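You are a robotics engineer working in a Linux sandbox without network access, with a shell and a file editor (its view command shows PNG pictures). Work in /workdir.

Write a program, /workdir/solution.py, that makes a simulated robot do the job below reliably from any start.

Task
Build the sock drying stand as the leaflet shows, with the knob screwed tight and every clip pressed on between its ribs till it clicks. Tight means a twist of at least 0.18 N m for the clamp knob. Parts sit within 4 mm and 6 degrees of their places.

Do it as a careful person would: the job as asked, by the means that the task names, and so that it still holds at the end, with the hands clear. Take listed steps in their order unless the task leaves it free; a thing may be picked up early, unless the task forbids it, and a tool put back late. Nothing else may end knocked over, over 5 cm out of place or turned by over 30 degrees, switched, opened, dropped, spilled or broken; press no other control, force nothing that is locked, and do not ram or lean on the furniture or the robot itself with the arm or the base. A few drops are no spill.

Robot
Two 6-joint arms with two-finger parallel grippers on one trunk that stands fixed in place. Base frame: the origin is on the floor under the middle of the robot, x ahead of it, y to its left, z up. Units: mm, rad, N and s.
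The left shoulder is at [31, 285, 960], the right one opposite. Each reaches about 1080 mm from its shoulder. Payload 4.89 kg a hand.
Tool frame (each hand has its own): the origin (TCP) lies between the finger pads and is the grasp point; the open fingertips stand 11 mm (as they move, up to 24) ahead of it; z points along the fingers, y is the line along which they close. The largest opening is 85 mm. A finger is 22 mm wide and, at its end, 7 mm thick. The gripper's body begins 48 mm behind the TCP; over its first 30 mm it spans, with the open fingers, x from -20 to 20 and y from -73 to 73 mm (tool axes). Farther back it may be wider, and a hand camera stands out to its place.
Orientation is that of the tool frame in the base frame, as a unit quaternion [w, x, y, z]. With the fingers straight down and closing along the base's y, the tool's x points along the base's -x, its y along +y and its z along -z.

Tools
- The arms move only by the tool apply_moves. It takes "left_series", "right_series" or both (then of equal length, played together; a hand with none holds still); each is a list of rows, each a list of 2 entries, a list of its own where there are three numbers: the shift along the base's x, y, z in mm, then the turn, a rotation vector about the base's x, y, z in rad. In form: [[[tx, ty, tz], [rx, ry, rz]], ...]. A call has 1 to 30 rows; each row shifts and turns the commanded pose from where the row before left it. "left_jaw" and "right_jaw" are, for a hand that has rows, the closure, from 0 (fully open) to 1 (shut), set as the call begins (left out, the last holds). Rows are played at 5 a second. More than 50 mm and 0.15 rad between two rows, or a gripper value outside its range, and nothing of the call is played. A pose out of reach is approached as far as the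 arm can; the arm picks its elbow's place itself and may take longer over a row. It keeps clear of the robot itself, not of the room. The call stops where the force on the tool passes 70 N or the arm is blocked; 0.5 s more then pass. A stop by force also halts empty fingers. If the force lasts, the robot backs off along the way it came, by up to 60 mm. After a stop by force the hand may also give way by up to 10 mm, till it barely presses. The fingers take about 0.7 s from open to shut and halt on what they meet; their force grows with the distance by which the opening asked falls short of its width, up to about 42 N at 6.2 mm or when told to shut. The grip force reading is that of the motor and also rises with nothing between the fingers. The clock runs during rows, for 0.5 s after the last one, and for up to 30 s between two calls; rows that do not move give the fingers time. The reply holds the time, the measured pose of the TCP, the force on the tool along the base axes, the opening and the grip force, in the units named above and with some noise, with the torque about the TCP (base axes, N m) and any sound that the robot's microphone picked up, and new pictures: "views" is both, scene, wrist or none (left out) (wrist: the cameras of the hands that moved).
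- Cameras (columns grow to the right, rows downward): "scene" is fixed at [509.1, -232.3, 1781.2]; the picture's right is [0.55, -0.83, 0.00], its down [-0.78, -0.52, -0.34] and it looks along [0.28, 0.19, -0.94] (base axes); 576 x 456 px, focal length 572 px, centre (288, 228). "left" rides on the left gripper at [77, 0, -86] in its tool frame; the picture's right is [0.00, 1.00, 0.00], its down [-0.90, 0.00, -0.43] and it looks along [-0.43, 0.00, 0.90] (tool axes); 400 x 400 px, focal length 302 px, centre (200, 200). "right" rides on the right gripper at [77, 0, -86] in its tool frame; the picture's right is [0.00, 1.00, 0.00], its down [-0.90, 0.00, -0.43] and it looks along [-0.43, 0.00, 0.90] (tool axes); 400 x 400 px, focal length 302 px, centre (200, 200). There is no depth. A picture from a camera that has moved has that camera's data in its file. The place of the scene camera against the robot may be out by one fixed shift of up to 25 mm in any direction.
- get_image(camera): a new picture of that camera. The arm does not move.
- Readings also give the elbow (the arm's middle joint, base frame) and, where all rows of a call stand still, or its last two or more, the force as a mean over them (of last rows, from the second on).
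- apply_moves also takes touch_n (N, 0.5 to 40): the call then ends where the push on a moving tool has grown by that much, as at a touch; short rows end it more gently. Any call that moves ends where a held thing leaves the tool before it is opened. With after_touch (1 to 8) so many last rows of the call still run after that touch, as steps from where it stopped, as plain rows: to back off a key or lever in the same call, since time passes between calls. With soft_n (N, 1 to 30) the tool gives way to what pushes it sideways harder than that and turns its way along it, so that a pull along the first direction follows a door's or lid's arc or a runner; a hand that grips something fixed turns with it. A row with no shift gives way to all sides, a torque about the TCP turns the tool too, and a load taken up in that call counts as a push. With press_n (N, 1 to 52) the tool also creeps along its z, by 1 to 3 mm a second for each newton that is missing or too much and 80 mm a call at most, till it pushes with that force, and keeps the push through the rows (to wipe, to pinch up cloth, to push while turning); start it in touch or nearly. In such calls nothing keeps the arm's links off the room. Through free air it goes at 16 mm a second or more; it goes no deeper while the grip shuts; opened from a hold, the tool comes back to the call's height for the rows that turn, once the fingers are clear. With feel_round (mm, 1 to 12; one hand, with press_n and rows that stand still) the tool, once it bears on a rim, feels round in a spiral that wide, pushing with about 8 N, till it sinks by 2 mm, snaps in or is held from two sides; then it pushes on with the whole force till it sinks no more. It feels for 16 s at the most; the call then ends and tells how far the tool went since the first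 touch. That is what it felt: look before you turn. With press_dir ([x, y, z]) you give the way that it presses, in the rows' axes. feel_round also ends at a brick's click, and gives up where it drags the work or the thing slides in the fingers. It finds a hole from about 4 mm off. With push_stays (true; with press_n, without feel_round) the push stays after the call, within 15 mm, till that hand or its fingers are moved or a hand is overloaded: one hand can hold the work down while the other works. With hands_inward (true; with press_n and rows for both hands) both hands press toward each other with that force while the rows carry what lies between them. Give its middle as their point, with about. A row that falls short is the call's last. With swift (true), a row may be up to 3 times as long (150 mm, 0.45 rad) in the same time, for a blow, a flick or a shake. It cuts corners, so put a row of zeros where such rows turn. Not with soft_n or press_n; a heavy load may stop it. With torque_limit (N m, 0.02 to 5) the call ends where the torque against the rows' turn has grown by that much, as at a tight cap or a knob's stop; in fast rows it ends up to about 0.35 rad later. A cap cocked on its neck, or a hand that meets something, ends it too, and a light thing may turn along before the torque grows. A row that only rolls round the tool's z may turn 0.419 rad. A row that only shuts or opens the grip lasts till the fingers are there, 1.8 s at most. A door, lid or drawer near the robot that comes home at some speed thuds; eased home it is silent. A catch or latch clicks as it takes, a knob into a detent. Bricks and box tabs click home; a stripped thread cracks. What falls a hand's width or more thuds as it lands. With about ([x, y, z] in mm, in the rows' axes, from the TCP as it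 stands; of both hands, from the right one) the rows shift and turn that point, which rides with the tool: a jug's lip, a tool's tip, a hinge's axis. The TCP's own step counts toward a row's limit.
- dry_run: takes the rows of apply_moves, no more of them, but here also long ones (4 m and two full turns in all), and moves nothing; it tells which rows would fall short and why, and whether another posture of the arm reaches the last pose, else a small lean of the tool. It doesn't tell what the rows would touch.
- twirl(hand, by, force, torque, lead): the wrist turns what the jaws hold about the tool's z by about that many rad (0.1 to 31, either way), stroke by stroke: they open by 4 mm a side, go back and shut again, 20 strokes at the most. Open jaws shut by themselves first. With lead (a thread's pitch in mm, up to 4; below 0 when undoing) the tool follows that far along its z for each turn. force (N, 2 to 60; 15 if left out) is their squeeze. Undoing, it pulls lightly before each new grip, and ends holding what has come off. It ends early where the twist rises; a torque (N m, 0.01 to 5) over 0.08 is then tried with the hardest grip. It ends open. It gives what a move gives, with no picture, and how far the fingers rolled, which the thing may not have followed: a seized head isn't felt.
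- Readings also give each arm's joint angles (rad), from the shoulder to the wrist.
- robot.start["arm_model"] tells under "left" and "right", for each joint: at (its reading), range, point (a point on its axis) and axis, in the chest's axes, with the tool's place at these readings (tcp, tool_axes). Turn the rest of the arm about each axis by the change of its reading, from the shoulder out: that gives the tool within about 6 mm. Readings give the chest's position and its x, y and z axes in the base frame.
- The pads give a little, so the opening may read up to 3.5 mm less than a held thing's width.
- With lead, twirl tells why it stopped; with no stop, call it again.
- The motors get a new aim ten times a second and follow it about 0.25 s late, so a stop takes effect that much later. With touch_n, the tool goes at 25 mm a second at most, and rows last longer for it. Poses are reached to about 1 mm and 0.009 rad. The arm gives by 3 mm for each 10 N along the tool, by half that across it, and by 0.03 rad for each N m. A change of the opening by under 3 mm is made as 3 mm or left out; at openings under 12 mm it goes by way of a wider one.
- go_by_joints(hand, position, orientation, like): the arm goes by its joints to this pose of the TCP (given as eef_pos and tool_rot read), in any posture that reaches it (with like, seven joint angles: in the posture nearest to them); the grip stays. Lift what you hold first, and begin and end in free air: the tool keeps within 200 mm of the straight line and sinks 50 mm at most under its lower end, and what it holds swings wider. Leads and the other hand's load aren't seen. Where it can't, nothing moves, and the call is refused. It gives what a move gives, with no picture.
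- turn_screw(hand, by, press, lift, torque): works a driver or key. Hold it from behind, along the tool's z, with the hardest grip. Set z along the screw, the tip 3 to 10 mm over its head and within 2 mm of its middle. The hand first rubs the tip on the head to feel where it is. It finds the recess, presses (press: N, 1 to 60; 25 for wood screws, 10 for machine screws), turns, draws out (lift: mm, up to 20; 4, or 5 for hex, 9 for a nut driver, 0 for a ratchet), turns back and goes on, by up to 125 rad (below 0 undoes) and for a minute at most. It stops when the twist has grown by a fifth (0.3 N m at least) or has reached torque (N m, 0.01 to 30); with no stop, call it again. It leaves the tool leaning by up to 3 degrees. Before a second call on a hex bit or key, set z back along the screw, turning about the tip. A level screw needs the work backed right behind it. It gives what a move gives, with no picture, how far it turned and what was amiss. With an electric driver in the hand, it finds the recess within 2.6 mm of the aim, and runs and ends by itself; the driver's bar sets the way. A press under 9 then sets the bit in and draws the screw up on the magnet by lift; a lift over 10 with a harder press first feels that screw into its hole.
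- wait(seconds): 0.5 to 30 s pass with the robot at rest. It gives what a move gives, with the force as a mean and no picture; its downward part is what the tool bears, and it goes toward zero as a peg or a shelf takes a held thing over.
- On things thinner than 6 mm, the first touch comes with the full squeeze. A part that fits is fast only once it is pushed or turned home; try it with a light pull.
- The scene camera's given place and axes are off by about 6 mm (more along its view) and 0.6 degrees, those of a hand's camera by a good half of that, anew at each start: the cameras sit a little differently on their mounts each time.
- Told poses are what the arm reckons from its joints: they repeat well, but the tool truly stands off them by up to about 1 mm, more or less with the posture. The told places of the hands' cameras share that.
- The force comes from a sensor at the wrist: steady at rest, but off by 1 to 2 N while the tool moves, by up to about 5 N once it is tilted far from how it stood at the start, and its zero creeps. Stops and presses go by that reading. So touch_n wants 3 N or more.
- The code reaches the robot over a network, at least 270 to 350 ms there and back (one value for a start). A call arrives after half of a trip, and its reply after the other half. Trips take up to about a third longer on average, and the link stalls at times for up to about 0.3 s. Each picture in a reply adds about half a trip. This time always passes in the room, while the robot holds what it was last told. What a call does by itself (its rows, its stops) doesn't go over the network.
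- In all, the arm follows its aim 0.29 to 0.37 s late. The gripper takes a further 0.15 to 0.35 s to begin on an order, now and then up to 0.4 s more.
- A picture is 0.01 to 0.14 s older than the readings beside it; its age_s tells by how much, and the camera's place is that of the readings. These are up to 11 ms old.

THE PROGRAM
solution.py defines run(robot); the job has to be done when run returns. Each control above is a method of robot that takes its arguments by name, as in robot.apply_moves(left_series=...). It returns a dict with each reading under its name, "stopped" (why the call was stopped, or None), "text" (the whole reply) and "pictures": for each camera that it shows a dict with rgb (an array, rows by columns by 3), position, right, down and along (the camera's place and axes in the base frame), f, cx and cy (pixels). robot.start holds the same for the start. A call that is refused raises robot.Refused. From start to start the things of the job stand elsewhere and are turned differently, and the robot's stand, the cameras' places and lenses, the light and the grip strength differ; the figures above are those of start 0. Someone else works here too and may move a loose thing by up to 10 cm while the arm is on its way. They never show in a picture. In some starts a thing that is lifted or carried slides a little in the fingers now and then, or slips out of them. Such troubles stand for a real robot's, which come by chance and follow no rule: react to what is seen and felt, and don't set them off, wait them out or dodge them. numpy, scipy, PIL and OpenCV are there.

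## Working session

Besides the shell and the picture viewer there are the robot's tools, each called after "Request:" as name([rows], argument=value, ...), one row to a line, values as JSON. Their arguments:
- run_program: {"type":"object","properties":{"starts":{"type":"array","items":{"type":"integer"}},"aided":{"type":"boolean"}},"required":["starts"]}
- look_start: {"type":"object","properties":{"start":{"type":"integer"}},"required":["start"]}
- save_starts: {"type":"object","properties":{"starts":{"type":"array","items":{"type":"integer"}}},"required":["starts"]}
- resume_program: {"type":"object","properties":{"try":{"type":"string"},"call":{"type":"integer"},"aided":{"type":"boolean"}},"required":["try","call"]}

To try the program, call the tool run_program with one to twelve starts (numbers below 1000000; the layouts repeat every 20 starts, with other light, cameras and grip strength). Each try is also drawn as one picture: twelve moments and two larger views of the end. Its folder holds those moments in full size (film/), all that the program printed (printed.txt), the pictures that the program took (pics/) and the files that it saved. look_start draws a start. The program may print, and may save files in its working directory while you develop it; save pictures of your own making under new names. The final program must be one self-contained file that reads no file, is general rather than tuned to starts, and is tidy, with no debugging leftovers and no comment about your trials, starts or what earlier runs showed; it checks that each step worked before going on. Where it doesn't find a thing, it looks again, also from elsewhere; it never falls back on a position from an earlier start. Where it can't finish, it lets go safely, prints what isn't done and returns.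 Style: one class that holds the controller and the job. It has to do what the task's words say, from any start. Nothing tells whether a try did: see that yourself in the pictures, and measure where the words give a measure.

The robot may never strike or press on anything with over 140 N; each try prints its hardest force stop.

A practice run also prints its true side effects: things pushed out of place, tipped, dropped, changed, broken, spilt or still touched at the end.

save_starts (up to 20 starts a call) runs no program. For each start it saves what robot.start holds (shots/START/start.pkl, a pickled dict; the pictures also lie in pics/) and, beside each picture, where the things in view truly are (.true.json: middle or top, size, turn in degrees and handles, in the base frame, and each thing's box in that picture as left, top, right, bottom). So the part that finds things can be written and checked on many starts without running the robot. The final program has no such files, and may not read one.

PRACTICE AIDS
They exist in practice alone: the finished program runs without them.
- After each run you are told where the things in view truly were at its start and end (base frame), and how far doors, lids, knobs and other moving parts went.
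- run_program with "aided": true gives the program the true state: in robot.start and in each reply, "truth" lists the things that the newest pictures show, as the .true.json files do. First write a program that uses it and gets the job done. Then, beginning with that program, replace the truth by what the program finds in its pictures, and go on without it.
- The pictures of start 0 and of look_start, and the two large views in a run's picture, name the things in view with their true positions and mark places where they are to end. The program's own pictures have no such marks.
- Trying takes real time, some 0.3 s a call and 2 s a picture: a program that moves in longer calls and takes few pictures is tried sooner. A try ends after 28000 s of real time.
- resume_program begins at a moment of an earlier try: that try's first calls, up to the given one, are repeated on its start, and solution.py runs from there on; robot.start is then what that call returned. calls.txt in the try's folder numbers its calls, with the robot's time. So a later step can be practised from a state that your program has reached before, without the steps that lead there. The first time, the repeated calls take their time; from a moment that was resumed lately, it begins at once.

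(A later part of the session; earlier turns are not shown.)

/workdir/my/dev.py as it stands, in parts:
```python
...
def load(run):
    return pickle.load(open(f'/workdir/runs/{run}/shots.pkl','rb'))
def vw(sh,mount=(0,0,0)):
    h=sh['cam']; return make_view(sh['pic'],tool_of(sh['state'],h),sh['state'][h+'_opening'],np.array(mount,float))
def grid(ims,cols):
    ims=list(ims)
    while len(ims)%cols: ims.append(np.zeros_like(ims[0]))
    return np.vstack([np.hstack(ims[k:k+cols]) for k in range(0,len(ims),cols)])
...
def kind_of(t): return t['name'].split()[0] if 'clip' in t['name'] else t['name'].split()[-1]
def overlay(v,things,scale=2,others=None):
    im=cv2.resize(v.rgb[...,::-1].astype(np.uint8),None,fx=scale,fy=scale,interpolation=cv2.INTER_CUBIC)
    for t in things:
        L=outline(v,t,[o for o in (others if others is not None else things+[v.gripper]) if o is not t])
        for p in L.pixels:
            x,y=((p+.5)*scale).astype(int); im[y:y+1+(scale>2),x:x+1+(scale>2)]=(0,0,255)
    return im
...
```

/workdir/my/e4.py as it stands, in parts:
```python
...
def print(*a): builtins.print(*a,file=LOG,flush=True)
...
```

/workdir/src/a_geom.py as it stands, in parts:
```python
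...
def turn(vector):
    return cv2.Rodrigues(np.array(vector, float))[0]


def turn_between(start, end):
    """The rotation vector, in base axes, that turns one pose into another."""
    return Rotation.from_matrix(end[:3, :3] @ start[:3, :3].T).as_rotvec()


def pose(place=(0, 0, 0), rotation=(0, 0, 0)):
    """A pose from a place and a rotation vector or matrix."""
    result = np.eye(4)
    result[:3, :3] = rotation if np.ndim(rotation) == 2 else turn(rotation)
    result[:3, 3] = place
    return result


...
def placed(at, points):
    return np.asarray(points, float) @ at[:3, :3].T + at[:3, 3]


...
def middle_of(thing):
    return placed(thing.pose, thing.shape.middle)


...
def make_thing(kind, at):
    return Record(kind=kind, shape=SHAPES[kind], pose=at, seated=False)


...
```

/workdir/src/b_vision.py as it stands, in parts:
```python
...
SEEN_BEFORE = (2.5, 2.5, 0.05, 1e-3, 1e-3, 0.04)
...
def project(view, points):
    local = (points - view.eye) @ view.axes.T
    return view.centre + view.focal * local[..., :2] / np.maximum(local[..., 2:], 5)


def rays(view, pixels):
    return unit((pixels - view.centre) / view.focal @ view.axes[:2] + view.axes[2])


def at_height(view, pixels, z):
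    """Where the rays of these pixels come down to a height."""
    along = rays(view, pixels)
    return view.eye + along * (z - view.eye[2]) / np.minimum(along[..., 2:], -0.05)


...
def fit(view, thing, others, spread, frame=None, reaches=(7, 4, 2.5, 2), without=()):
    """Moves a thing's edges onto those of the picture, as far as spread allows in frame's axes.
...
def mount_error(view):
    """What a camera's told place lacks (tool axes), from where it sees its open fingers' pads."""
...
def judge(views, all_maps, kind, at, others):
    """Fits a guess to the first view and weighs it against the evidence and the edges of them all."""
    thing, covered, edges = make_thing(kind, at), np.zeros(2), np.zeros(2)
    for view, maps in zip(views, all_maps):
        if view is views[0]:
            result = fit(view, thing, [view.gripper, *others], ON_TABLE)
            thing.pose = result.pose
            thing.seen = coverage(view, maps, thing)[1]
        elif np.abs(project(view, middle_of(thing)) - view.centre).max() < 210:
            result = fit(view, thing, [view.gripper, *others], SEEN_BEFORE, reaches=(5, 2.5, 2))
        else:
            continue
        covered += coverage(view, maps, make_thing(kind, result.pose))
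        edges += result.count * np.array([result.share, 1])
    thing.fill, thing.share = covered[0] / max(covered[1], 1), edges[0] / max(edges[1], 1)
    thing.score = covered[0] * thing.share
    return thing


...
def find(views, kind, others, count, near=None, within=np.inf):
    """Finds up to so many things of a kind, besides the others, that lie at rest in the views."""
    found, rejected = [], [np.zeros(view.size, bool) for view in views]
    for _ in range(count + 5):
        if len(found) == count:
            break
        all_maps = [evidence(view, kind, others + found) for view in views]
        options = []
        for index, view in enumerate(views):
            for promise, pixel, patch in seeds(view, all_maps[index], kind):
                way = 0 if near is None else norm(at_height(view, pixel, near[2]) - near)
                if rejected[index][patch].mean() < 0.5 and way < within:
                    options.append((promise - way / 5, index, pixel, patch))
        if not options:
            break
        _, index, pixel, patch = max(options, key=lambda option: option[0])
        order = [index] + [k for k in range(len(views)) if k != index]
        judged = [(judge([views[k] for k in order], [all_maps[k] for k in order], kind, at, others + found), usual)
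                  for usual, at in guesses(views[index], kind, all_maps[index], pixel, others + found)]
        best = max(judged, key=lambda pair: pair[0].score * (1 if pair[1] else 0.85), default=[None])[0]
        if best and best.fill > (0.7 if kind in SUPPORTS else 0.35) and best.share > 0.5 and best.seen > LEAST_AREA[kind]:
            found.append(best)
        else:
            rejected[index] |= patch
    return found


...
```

View /workdir/tmp/a.png

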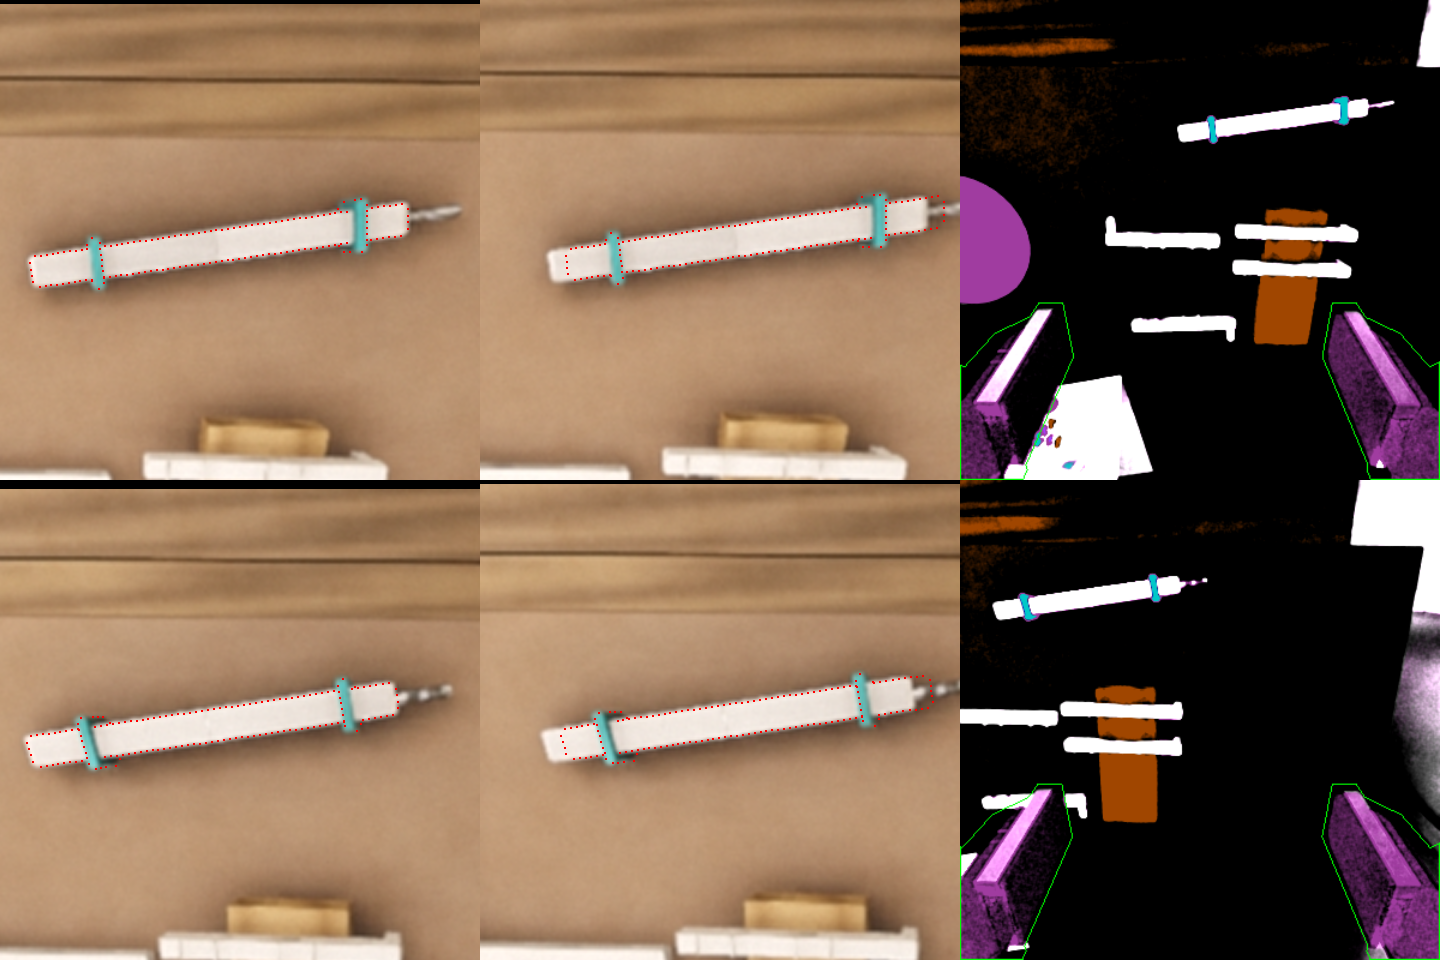

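```bash
cd /workdir; python3 - <<'EOF'
p='src/b_vision.py'; s=open(p).read()
s=s.replace('''        elif np.abs(project(view, middle_of(thing)) - view.centre).max() < 210:
            result = fit(view, thing, [view.gripper, *others], SEEN_BEFORE, reaches=(5, 2.5, 2))
        else:
            continue
''','''        else:
            result = fit(view, thing, [view.gripper, *others], SEEN_BEFORE, reaches=(5, 2.5, 2))
''')
s=s.replace('''        order = [index] + [k for k in range(len(views)) if k != index]
''','''        spot = at_height(views[index], pixel, TABLE + 12)
        order = [index] + [k for k, view in enumerate(views) if k != index and in_view(view, spot)]
''')
s=s.replace('''def rays(view, pixels):''','''def in_view(view, point):
    return np.abs(project(view, point) - view.centre).max() < 0.5 * view.size[0]


def rays(view, pixels):''')
open(p,'w').write(s)
EOF
python3 tmp/t3.py 20 21 22 23 24 25 26 27 29 32 34 37; python3 - <<'EOF'
import pickle
for r in ('005_start18','007_start38'):
    S=pickle.load(open(f'/workdir/runs/{r}/shots.pkl','rb'))
    for i,sh in enumerate(S):
        T=sh['truth']; T=T['things'] if isinstance(T,dict) else T
        h=sh['cam']
        print(r,i,h,sh['tag'],sh['state'].get(h+'_eef_pos'),sh['state'].get(h+'_opening'),[(t['name'][-6:],t['centre'],t['yaw'],t['tilt']) for t in T if t['centre'][2]>830][:3])
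EOF
```

```text
20 t 0.4 4.8 leaf [1070.  -92.] -8 1
21 t 0.4 5.0 leaf [1051.  -41.] 2
    arm [1094.0, 392.0, 746.0] e[10.  1.  0.] dy -3 tilt 90/90 fill 0.47 sh 0.61 1
22 t 0.3 4.5 leaf [1084.   92.] -8 1
23 t 0.3 5.0 leaf [1100.    2.] 13
    foot [851.0, 27.0, 762.0] e[-2. -2. -0.] dy 24 tilt 0/0 fill 0.96 sh 0.84 1
24 t 0.3 5.0 leaf [1018.   14.] 0 1
25 t 0.3 4.6 leaf [1079.  -27.] -6 1
26 t 0.4 6.5 leaf [1037.    0.] 1
    foot [742.0, 38.0, 762.0] e[ 1.  3. -0.] dy -7 tilt 0/0 fill 0.98 sh 0.89 1
27 t 0.4 5.4 leaf [1029.  -76.] 1 1
29 t 0.4 4.3 leaf [1049.   21.] 3
    foot [902.0, 94.0, 762.0] e[-1. -2. -0.] dy 5 tilt 0/0 fill 0.97 sh 0.97 1
32 t 0.3 5.2 leaf [1078.   61.] 8
    foot [740.0, -21.0, 762.0] e[-0.  0. -0.] dy -6 tilt 0/0 fill 0.97 sh 0.90 1
34 t 0.3 4.7 leaf [1070.    7.] -1 1
37 t 0.4 5.8 leaf [1026.  116.] 3 1
foot [-0.03  0.47 -0.    0.01  0.97  0.9 ] [2.37 1.6  0.   7.93 0.01 0.04]
pole [-0.42  0.84 -0.    0.    0.95  0.97] [1.69 1.27 0.   0.   0.01 0.01]
hub [-0.25  0.26 -0.   -0.17  0.96  0.98] [1.67 0.96 0.   0.44 0.01 0.02]
arm [ 0.16  0.69 -0.01 -0.18  0.92  0.94] [2.6  1.44 0.06 0.53 0.09 0.07]
knob [-0.21  0.57 -0.    0.    0.99  0.97] [1.37 1.31 0.   0.   0.   0.02]
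blue [ 0.27  0.2   0.35 -0.04  0.98  0.92] [1.64 1.1  0.23 0.49 0.02 0.04]
yellow [ 0.42  0.04  0.39 -0.18  0.97  0.88] [2.04 1.29 0.21 0.94 0.06 0.05]
005_start18 0 left pole held [675.0, 371.6, 936.5] 16.0 [('e pole', [678.0, 381.0, 923.0], 51.0, 90)]
005_start18 1 left pole above [687.6, -18.9, 893.5] 16.0 [('e pole', [701.0, -22.0, 903.0], 167.0, 0)]
005_start18 2 left pole in [687.6, -18.9, 857.5] 16.0 [('e pole', [701.0, -22.0, 867.0], 167.0, 0)]
005_start18 3 left in [632.1, -6.1, 906.8] 50.6 [('e pole', [701.0, -22.0, 868.0], 167.0, 0)]
005_start18 4 right hub held [687.8, -158.0, 1043.3] 57.9 [('e pole', [701.0, -22.0, 868.0], 167.0, 0), ('rm hub', [688.0, -158.0, 1027.0], -8.0, 0)]
005_start18 5 right hub above [700.8, -21.6, 985.7] 57.9 [('e pole', [701.0, -22.0, 868.0], 167.0, 0), ('rm hub', [701.0, -22.0, 969.0], -13.0, 0)]
005_start18 6 right hub in [701.1, -21.4, 958.1] 57.9 [('e pole', [701.0, -22.0, 867.0], 167.0, 0), ('rm hub', [701.0, -22.0, 942.0], -13.0, 0)]
005_start18 7 right hub on [700.4, -22.3, 1021.5] 85.1 [('e pole', [701.0, -22.0, 867.0], 167.0, 0), ('rm hub', [701.0, -22.0, 942.0], -13.0, 0)]
005_start18 8 left arm held [833.4, 409.6, 1049.7] 12.2 [('e pole', [701.0, -22.0, 867.0], 167.0, 0), ('rm hub', [701.0, -22.0, 942.0], -13.0, 0), ('nd arm', [825.0, 379.0, 1022.0], -106.0, 0)]
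005_start18 9 left arm above [712.3, 26.9, 1003.9] 12.2 [('e pole', [701.0, -22.0, 867.0], 167.0, 0), ('rm hub', [701.0, -22.0, 942.0], -13.0, 0), ('nd arm', [720.0, 58.0, 976.0], 77.0, 0)]
005_start18 10 left arm in [712.9, 27.1, 978.4] 12.2 [('e pole', [701.0, -22.0, 868.0], 166.0, 0), ('rm hub', [701.0, -22.0, 942.0], -14.0, 2), ('nd arm', [720.0, 58.0, 950.0], 77.0, 2)]
005_start18 11 left arm on [712.6, 26.5, 1033.1] 30.1 [('e pole', [702.0, -20.0, 868.0], 167.0, 1), ('rm hub', [702.0, -19.0, 942.0], -13.0, 3), ('nd arm', [721.0, 61.0, 946.0], 77.0, 6)]
005_start18 12 left arm held [876.5, 397.3, 1049.5] 12.2 [('e pole', [702.0, -20.0, 868.0], 167.0, 1), ('rm hub', [702.0, -19.0, 942.0], -13.0, 3), ('nd arm', [721.0, 61.0, 946.0], 77.0, 6)]
005_start18 13 left arm above [675.4, 165.4, 1052.1] 12.2 [('e pole', [702.0, -20.0, 868.0], 167.0, 1), ('rm hub', [702.0, -19.0, 942.0], -13.0, 3), ('nd arm', [721.0, 61.0, 946.0], 77.0, 6)]
005_start18 14 left arm in [671.6, 132.3, 1033.7] 12.2 [('e pole', [702.0, -20.0, 868.0], 167.0, 1), ('rm hub', [702.0, -19.0, 942.0], -13.0, 3), ('nd arm', [721.0, 61.0, 946.0], 77.0, 6)]
005_start18 15 left arm on [671.4, 133.9, 1093.8] 30.1 [('e pole', [702.0, -20.0, 868.0], 167.0, 1), ('rm hub', [702.0, -19.0, 942.0], -13.0, 3), ('nd arm', [721.0, 61.0, 946.0], 77.0, 6)]
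005_start18 16 left arm held [918.9, 385.2, 1048.7] 12.2 [('e pole', [702.0, -20.0, 868.0], 167.0, 1), ('rm hub', [702.0, -19.0, 942.0], -13.0, 3), ('nd arm', [721.0, 61.0, 946.0], 77.0, 6)]
005_start18 17 left arm above [750.2, -33.0, 1003.5] 12.2 [('e pole', [702.0, -20.0, 868.0], 167.0, 1), ('rm hub', [702.0, -19.0, 942.0], -13.0, 3), ('nd arm', [721.0, 61.0, 946.0], 77.0, 6)]
005_start18 18 left arm in [749.9, -33.6, 976.9] 12.2 [('e pole', [701.0, -22.0, 867.0], 167.0, 0), ('rm hub', [701.0, -22.0, 942.0], -13.0, 2), ('nd arm', [720.0, 57.0, 950.0], 77.0, 4)]
005_start18 19 left arm on [749.4, -33.5, 1030.5] 30.1 [('e pole', [703.0, -20.0, 868.0], 167.0, 1), ('rm hub', [705.0, -19.0, 943.0], -13.0, 4), ('nd arm', [724.0, 61.0, 947.0], 77.0, 6)]
007_start38 0 left pole [750.9, 15.1, 937.3] 16.0 [('e pole', [764.0, 12.0, 948.0], 166.0, 0)]
007_start38 1 right hub [688.2, -157.8, 853.7] 85.3 [('e pole', [764.0, 12.0, 867.0], 166.0, 0)]
007_start38 2 right hub held [789.5, 5.1, 1030.7] 58.0 [('e pole', [764.0, 12.0, 867.0], 166.0, 0), ('rm hub', [790.0, 5.0, 1014.0], -15.0, 0)]
007_start38 3 left arm [776.5, 61.2, 1025.2] 12.0 [('e pole', [764.0, 12.0, 867.0], 166.0, 0), ('rm hub', [764.0, 12.0, 942.0], -14.0, 0), ('nd arm', [785.0, 92.0, 997.0], 76.0, 0)]
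007_start38 4 left arm [751.0, -38.3, 1024.8] 12.0 [('e pole', [764.0, 14.0, 868.0], 166.0, 1), ('rm hub', [764.0, 15.0, 942.0], -14.0, 2), ('nd arm', [784.0, 95.0, 947.0], 76.0, 5)]
007_start38 5 left arm [812.9, -0.7, 1022.6] 12.0 [('e pole', [764.0, 12.0, 867.0], 166.0, 0), ('rm hub', [764.0, 12.0, 942.0], -14.0, 0), ('nd arm', [783.0, 92.0, 950.0], 76.0, 3)]
007_start38 6 right knob [730.9, -295.3, 840.9] 55.2 [('e pole', [765.0, 12.0, 868.0], 166.0, 1), ('rm hub', [766.0, 12.0, 942.0], -14.0, 3), ('nd arm', [786.0, 91.0, 950.0], 77.0, 4)]
007_start38 7 right knob [763.7, 12.3, 1039.8] 36.0 [('e pole', [765.0, 12.0, 868.0], 166.0, 1), ('rm hub', [766.0, 12.0, 942.0], -14.0, 3), ('nd arm', [786.0, 91.0, 950.0], 77.0, 4)]
007_start38 8 right knob touch [767.1, 12.4, 1005.4] 36.0 [('e pole', [765.0, 12.0, 868.0], 166.0, 1), ('rm hub', [767.0, 12.0, 942.0], -14.0, 2), ('nd arm', [787.0, 92.0, 950.0], 76.0, 4)]
007_start38 9 right knob feel [766.5, 9.4, 1004.9] 36.0 [('e pole', [765.0, 11.0, 868.0], 166.0, 1), ('rm hub', [766.0, 10.0, 942.0], -14.0, 3), ('nd arm', [786.0, 90.0, 951.0], 76.0, 4)]
007_start38 10 right twirl [763.6, 11.0, 1002.3] 53.6 [('e pole', [764.0, 12.0, 868.0], 165.0, 0), ('rm hub', [765.0, 12.0, 942.0], -15.0, 1), ('nd arm', [786.0, 91.0, 950.0], 75.0, 3)]
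007_start38 11 right twirl [764.1, 12.4, 1001.0] 52.8 [('e pole', [764.0, 12.0, 867.0], 164.0, 0), ('rm hub', [764.0, 12.0, 942.0], -16.0, 0), ('nd arm', [786.0, 91.0, 950.0], 74.0, 3)]
007_start38 12 right twirl [763.6, 12.5, 1001.3] 53.2 [('e pole', [764.0, 12.0, 867.0], 165.0, 0), ('rm hub', [764.0, 12.0, 942.0], -15.0, 0), ('nd arm', [784.0, 92.0, 952.0], 76.0, 0)]
007_start38 13 right built [763.3, 12.3, 1051.8] 56.4 [('e pole', [764.0, 12.0, 867.0], 165.0, 0), ('rm hub', [764.0, 12.0, 942.0], -15.0, 0), ('nd arm', [784.0, 92.0, 952.0], 76.0, 0)]
007_start38 14 right clip [801.1, -316.7, 862.1] 40.5 [('e pole', [764.0, 12.0, 867.0], 165.0, 0), ('rm hub', [764.0, 12.0, 942.0], -15.0, 0), ('nd arm', [784.0, 92.0, 952.0], 76.0, 0)]
007_start38 15 right clip above [746.8, -57.5, 1042.1] 21.1 [('e pole', [764.0, 12.0, 867.0], 165.0, 0), ('rm hub', [764.0, 12.0, 942.0], -15.0, 0), ('nd arm', [784.0, 92.0, 952.0], 76.0, 0)]
007_start38 16 right clip touch [746.3, -58.0, 982.9] 21.1 [('e pole', [764.0, 12.0, 868.0], 166.0, 0), ('rm hub', [764.0, 12.0, 942.0], -14.0, 0), ('nd arm', [784.0, 91.0, 953.0], 77.0, 0)]
007_start38 17 right released [745.9, -58.1, 1001.2] 0.0 [('e pole', [764.0, 12.0, 867.0], 166.0, 0), ('rm hub', [764.0, 12.0, 942.0], -14.0, 0), ('nd arm', [783.0, 92.0, 953.0], 77.0, 0)]
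007_start38 18 right pressed [747.2, -61.2, 995.5] 0.0 [('e pole', [765.0, 10.0, 867.0], 166.0, 1), ('rm hub', [765.0, 9.0, 942.0], -14.0, 1), ('nd arm', [783.0, 89.0, 954.0], 77.0, 1)]
007_start38 19 right after [746.8, -58.4, 1023.7] 0.0 [('e pole', [764.0, 12.0, 867.0], 167.0, 0), ('rm hub', [764.0, 12.0, 942.0], -14.0, 0), ('nd arm', [783.0, 92.0, 953.0], 77.0, 0)]
007_start38 20 right clip [843.8, -262.5, 861.8] 40.0 [('e pole', [764.0, 12.0, 867.0], 167.0, 0), ('rm hub', [764.0, 12.0, 942.0], -14.0, 0), ('nd arm', [783.0, 92.0, 953.0], 77.0, 0)]
007_start38 21 right clip above [733.5, -111.4, 1042.3] 21.1 [('e pole', [764.0, 12.0, 867.0], 167.0, 0), ('rm hub', [764.0, 12.0, 942.0], -14.0, 0), ('nd arm', [783.0, 92.0, 953.0], 77.0, 0)]
007_start38 22 right clip touch [732.8, -113.0, 979.7] 21.1 [('e pole', [764.0, 11.0, 868.0], 166.0, 1), ('rm hub', [764.0, 11.0, 942.0], -14.0, 1), ('nd arm', [783.0, 91.0, 953.0], 77.0, 1)]
007_start38 23 right released [733.1, -112.3, 1003.5] 0.0 [('e pole', [764.0, 10.0, 868.0], 166.0, 1), ('rm hub', [763.0, 9.0, 942.0], -14.0, 1), ('nd arm', [782.0, 88.0, 954.0], 77.0, 1)]
007_start38 24 right pressed [733.7, -116.7, 989.4] 0.0 [('e pole', [764.0, 8.0, 868.0], 166.0, 2), ('rm hub', [764.0, 5.0, 942.0], -14.0, 2), ('nd arm', [783.0, 84.0, 956.0], 77.0, 2)]
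007_start38 25 right after [732.8, -112.6, 1019.8] 0.0 [('e pole', [764.0, 10.0, 868.0], 166.0, 1), ('rm hub', [764.0, 9.0, 942.0], -14.0, 1), ('nd arm', [783.0, 88.0, 954.0], 77.0, 1)]
```

```bash
cd /workdir; cat > tmp/t8.py <<'EOF'
exec(open('/workdir/my/dev.py').read())
def tr_things(sh):
    T=sh['truth']; T=T['things'] if isinstance(T,dict) else T; out=[]
    for t in T:
        k=kind_of(t); c=np.array(t['centre'],float)
        if k=='foot': out.append(make_thing(k,pose(c-22*Z,t['yaw']*DEGREE*Z)))
        elif c[2]>830 and t['tilt']<20:
            R=turn(t['yaw']*DEGREE*Z)
            if k=='arm': R=R@turn(t['tilt']*DEGREE*Y)
            out.append(make_thing(k,pose(c-R@SHAPES[k].middle,R)))
    return out
S=load('007_start38'); S5=load('005_start18'); ims=[]
M={'right':mount_error(vw(S[1]))[0],'left':np.zeros(3)}; M5={'right':mount_error(vw(S5[7]))[0],'left':np.zeros(3)}; print(M,M5)
for SS,MM,i in ((S,M,0),(S5,M5,1),(S,M,2),(S5,M5,5),(S5,M5,7),(S,M,3),(S,M,5),(S,M,7),(S,M,13),(S,M,15),(S,M,19),(S,M,21)):
    sh=SS[i]; v=vw(sh,MM[sh['cam']]); T=tr_things(sh); msg=sh['tag']
    for t in T:
        r=fit(v,t,[v.gripper]+[o for o in T if o is not t],(3,3,.5,.03,.03,.05) if t.kind!='foot' else ON_TABLE,without=('white',) if t.kind=='pole' else ())
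        msg+=f" | {t.kind} n{r.count} s{r.share:.2f} d{(placed(r.pose,t.shape.middle)-middle_of(t)).round(1)} {np.degrees(turn_between(t.pose,r.pose)).round(1)}"; t.pose=r.pose
    print(msg); ims.append(overlay(v,T,1.5))
cv2.imwrite('/workdir/tmp/a.png',grid(ims[:6],3)); cv2.imwrite('/workdir/tmp/b.png',grid(ims[6:],3))
EOF
python3 tmp/t8.py
```

```text
{'right': array([ 1.9065098 ,  0.71781099, -2.28709904]), 'left': array([0., 0., 0.])} {'right': array([-2.7861764 , -0.773081  , -2.34128824]), 'left': array([0., 0., 0.])}
pole | foot n115 s0.82 d[-5.3 -1.8 -0. ] [ 0.  0. -0.] | pole n56 s0.83 d[-0.5 -2.1 -0.2] [-0.2  1.2 -0.6]
pole above | foot n152 s0.47 d[ 0.6  1.5 -0. ] [0.  0.  1.9] | pole n55 s0.94 d[ 2.4  0.5 -0.3] [-0.2  0.9 -0.7]
hub held | foot n147 s0.96 d[ 1.1 -0.1 -0. ] [-0.   0.   1.6] | pole n76 s0.90 d[ 0.1 -0.2  0. ] [-0.2 -0.   0.2] | hub n406 s0.97 d[ 0.5 -0.4  0.3] [0.3 0.1 0.4]
hub above | foot n125 s0.93 d[ 2.2  0.8 -0. ] [0. 0. 2.] | pole n31 s1.00 d[0.7 0.7 0. ] [ 0.3 -0.3 -0.7] | hub n400 s0.96 d[-0.5  1.2 -0.2] [-0.2 -0.4 -0.3]
hub on | foot n111 s0.93 d[ 2.7 -0.1 -0. ] [ 0.   0.  -2.2] | pole n23 s1.00 d[0.9 0.3 0. ] [ 0.1 -0.4  0.1] | hub n266 s0.98 d[ 0.3  0.7 -0.5] [-0.7 -0.  -0.2]
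arm | foot n98 s0.96 d[ 2.6 -0.5 -0. ] [-0.  -0.   0.4] | pole n0 s0.00 d[0. 0. 0.] [0. 0. 0.] | hub n325 s0.94 d[ 2.9 -1.3 -0.4] [-1.  -0.3  0.1] | arm n121 s0.74 d[ 1.7 -1.1  0. ] [ 0.6 -0.5  0.2]
arm | foot n77 s0.97 d[-0.4 -2.3 -0. ] [-0.  -0.   1.4] | pole n0 s0.00 d[0. 0. 0.] [0. 0. 0.] | hub n263 s0.86 d[-1.5 -2.3 -0.5] [1.1 0.4 0.9] | arm n101 s0.88 d[-1.7 -2.7 -0. ] [-0.1 -0.3  0.8] | arm n96 s0.89 d[-0.4 -2.9 -0. ] [ 0.3 -0.6  0.9] | arm n104 s0.47 d[-0.5  1.2  0.1] [0.8 1.  2.8]
knob | foot n103 s0.98 d[ 1.8 -0.1 -0. ] [-0.   0.   0.2] | pole n16 s1.00 d[-0.1 -0.5  0. ] [-0.3  0.  -0.2] | hub n118 s0.98 d[ 1.  -1.   0.3] [0.1 2.7 0.4] | arm n69 s0.94 d[1.4 1.4 0.1] [ 0.8 -0.1 -0.4] | arm n118 s0.97 d[ 1.5 -0.3 -0. ] [-0.4 -0.2  0.7] | arm n0 s0.00 d[0. 0. 0.] [0. 0. 0.] | knob n91 s0.80 d[ 0.7 -0.1  0.4] [ 0.5  0.3 -0.3]
built | foot n108 s0.96 d[ 1.5 -0.4 -0. ] [-0.  0. -2.] | pole n18 s0.97 d[ 0.6 -0.5  0. ] [-0.2 -0.3  0.1] | hub n100 s0.98 d[ 0.  -0.1  0.1] [0.2 0.5 0.6] | arm n108 s0.94 d[0.9 1.1 0. ] [ 0.4 -0.6  0.5] | arm n104 s0.96 d[ 1.2 -0.5 -0. ] [-0.4 -0.4  0.1] | arm n102 s0.29 d[-0.1 -0.5  0. ] [ 0.1  0.2 -0.2] | knob n48 s0.94 d[ 0.8 -0.3  0.1] [-0.1 -0.4  0.1]
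clip above | foot n92 s0.90 d[ 0.9  0.2 -0. ] [ 0.  -0.  -0.6] | pole n0 s0.00 d[0. 0. 0.] [0. 0. 0.] | hub n148 s0.97 d[0.6 0.8 0. ] [ 0.3 -0.4  0.5] | arm n0 s0.00 d[0. 0. 0.] [0. 0. 0.] | arm n97 s0.95 d[ 0.7 -0.9  0. ] [-0.4  0.2  0. ] | arm n87 s0.96 d[0.1 0.5 0. ] [ 0.5  0.  -0.1] | knob n41 s0.99 d[1.1 0.5 0.2] [0.1 0.  0.3] | blue n174 s0.85 d[ 1.  -0.4  0.3] [ 0.6 -0.5  0.1]
after | foot n82 s0.88 d[ 1.1  0.  -0. ] [ 0.  -0.  -3.4] | pole n0 s0.00 d[0. 0. 0.] [0. 0. 0.] | hub n121 s0.96 d[1.1 0.6 0.1] [-0.1  0.4  0.5] | arm n0 s0.00 d[0. 0. 0.] [0. 0. 0.] | arm n50 s1.00 d[ 0.4 -1.1  0. ] [0.2 0.1 0.3] | arm n72 s1.00 d[0.8 0.6 0.1] [ 0.   0.2 -0.1] | knob n53 s0.99 d[0.7 0.2 0.4] [ 0.4 -0.  -0.4] | blue n89 s0.99 d[ 0.9 -1.   0. ] [-0.3  0.9  0.4]
clip above | foot n62 s0.98 d[ 1.3  1.  -0. ] [ 0.   0.  -2.9] | pole n0 s0.00 d[0. 0. 0.] [0. 0. 0.] | hub n40 s0.88 d[ 1.2  0.9 -0. ] [-0.4  0.1  0.4] | arm n0 s0.00 d[0. 0. 0.] [0. 0. 0.] | arm n121 s0.97 d[ 0.4 -1.1  0. ] [ 0.7 -0.1  0.2] | arm n0 s0.00 d[0. 0. 0.] [0. 0. 0.] | knob n0 s0.00 d[0. 0. 0.] [0. 0. 0.] | blue n174 s0.71 d[ 0.9 -0.5  0.4] [ 0.5 -0.2 -0.1] | blue n86 s0.95 d[ 0.9 -0.4  0.1] [0.4 0.4 0.3]
```

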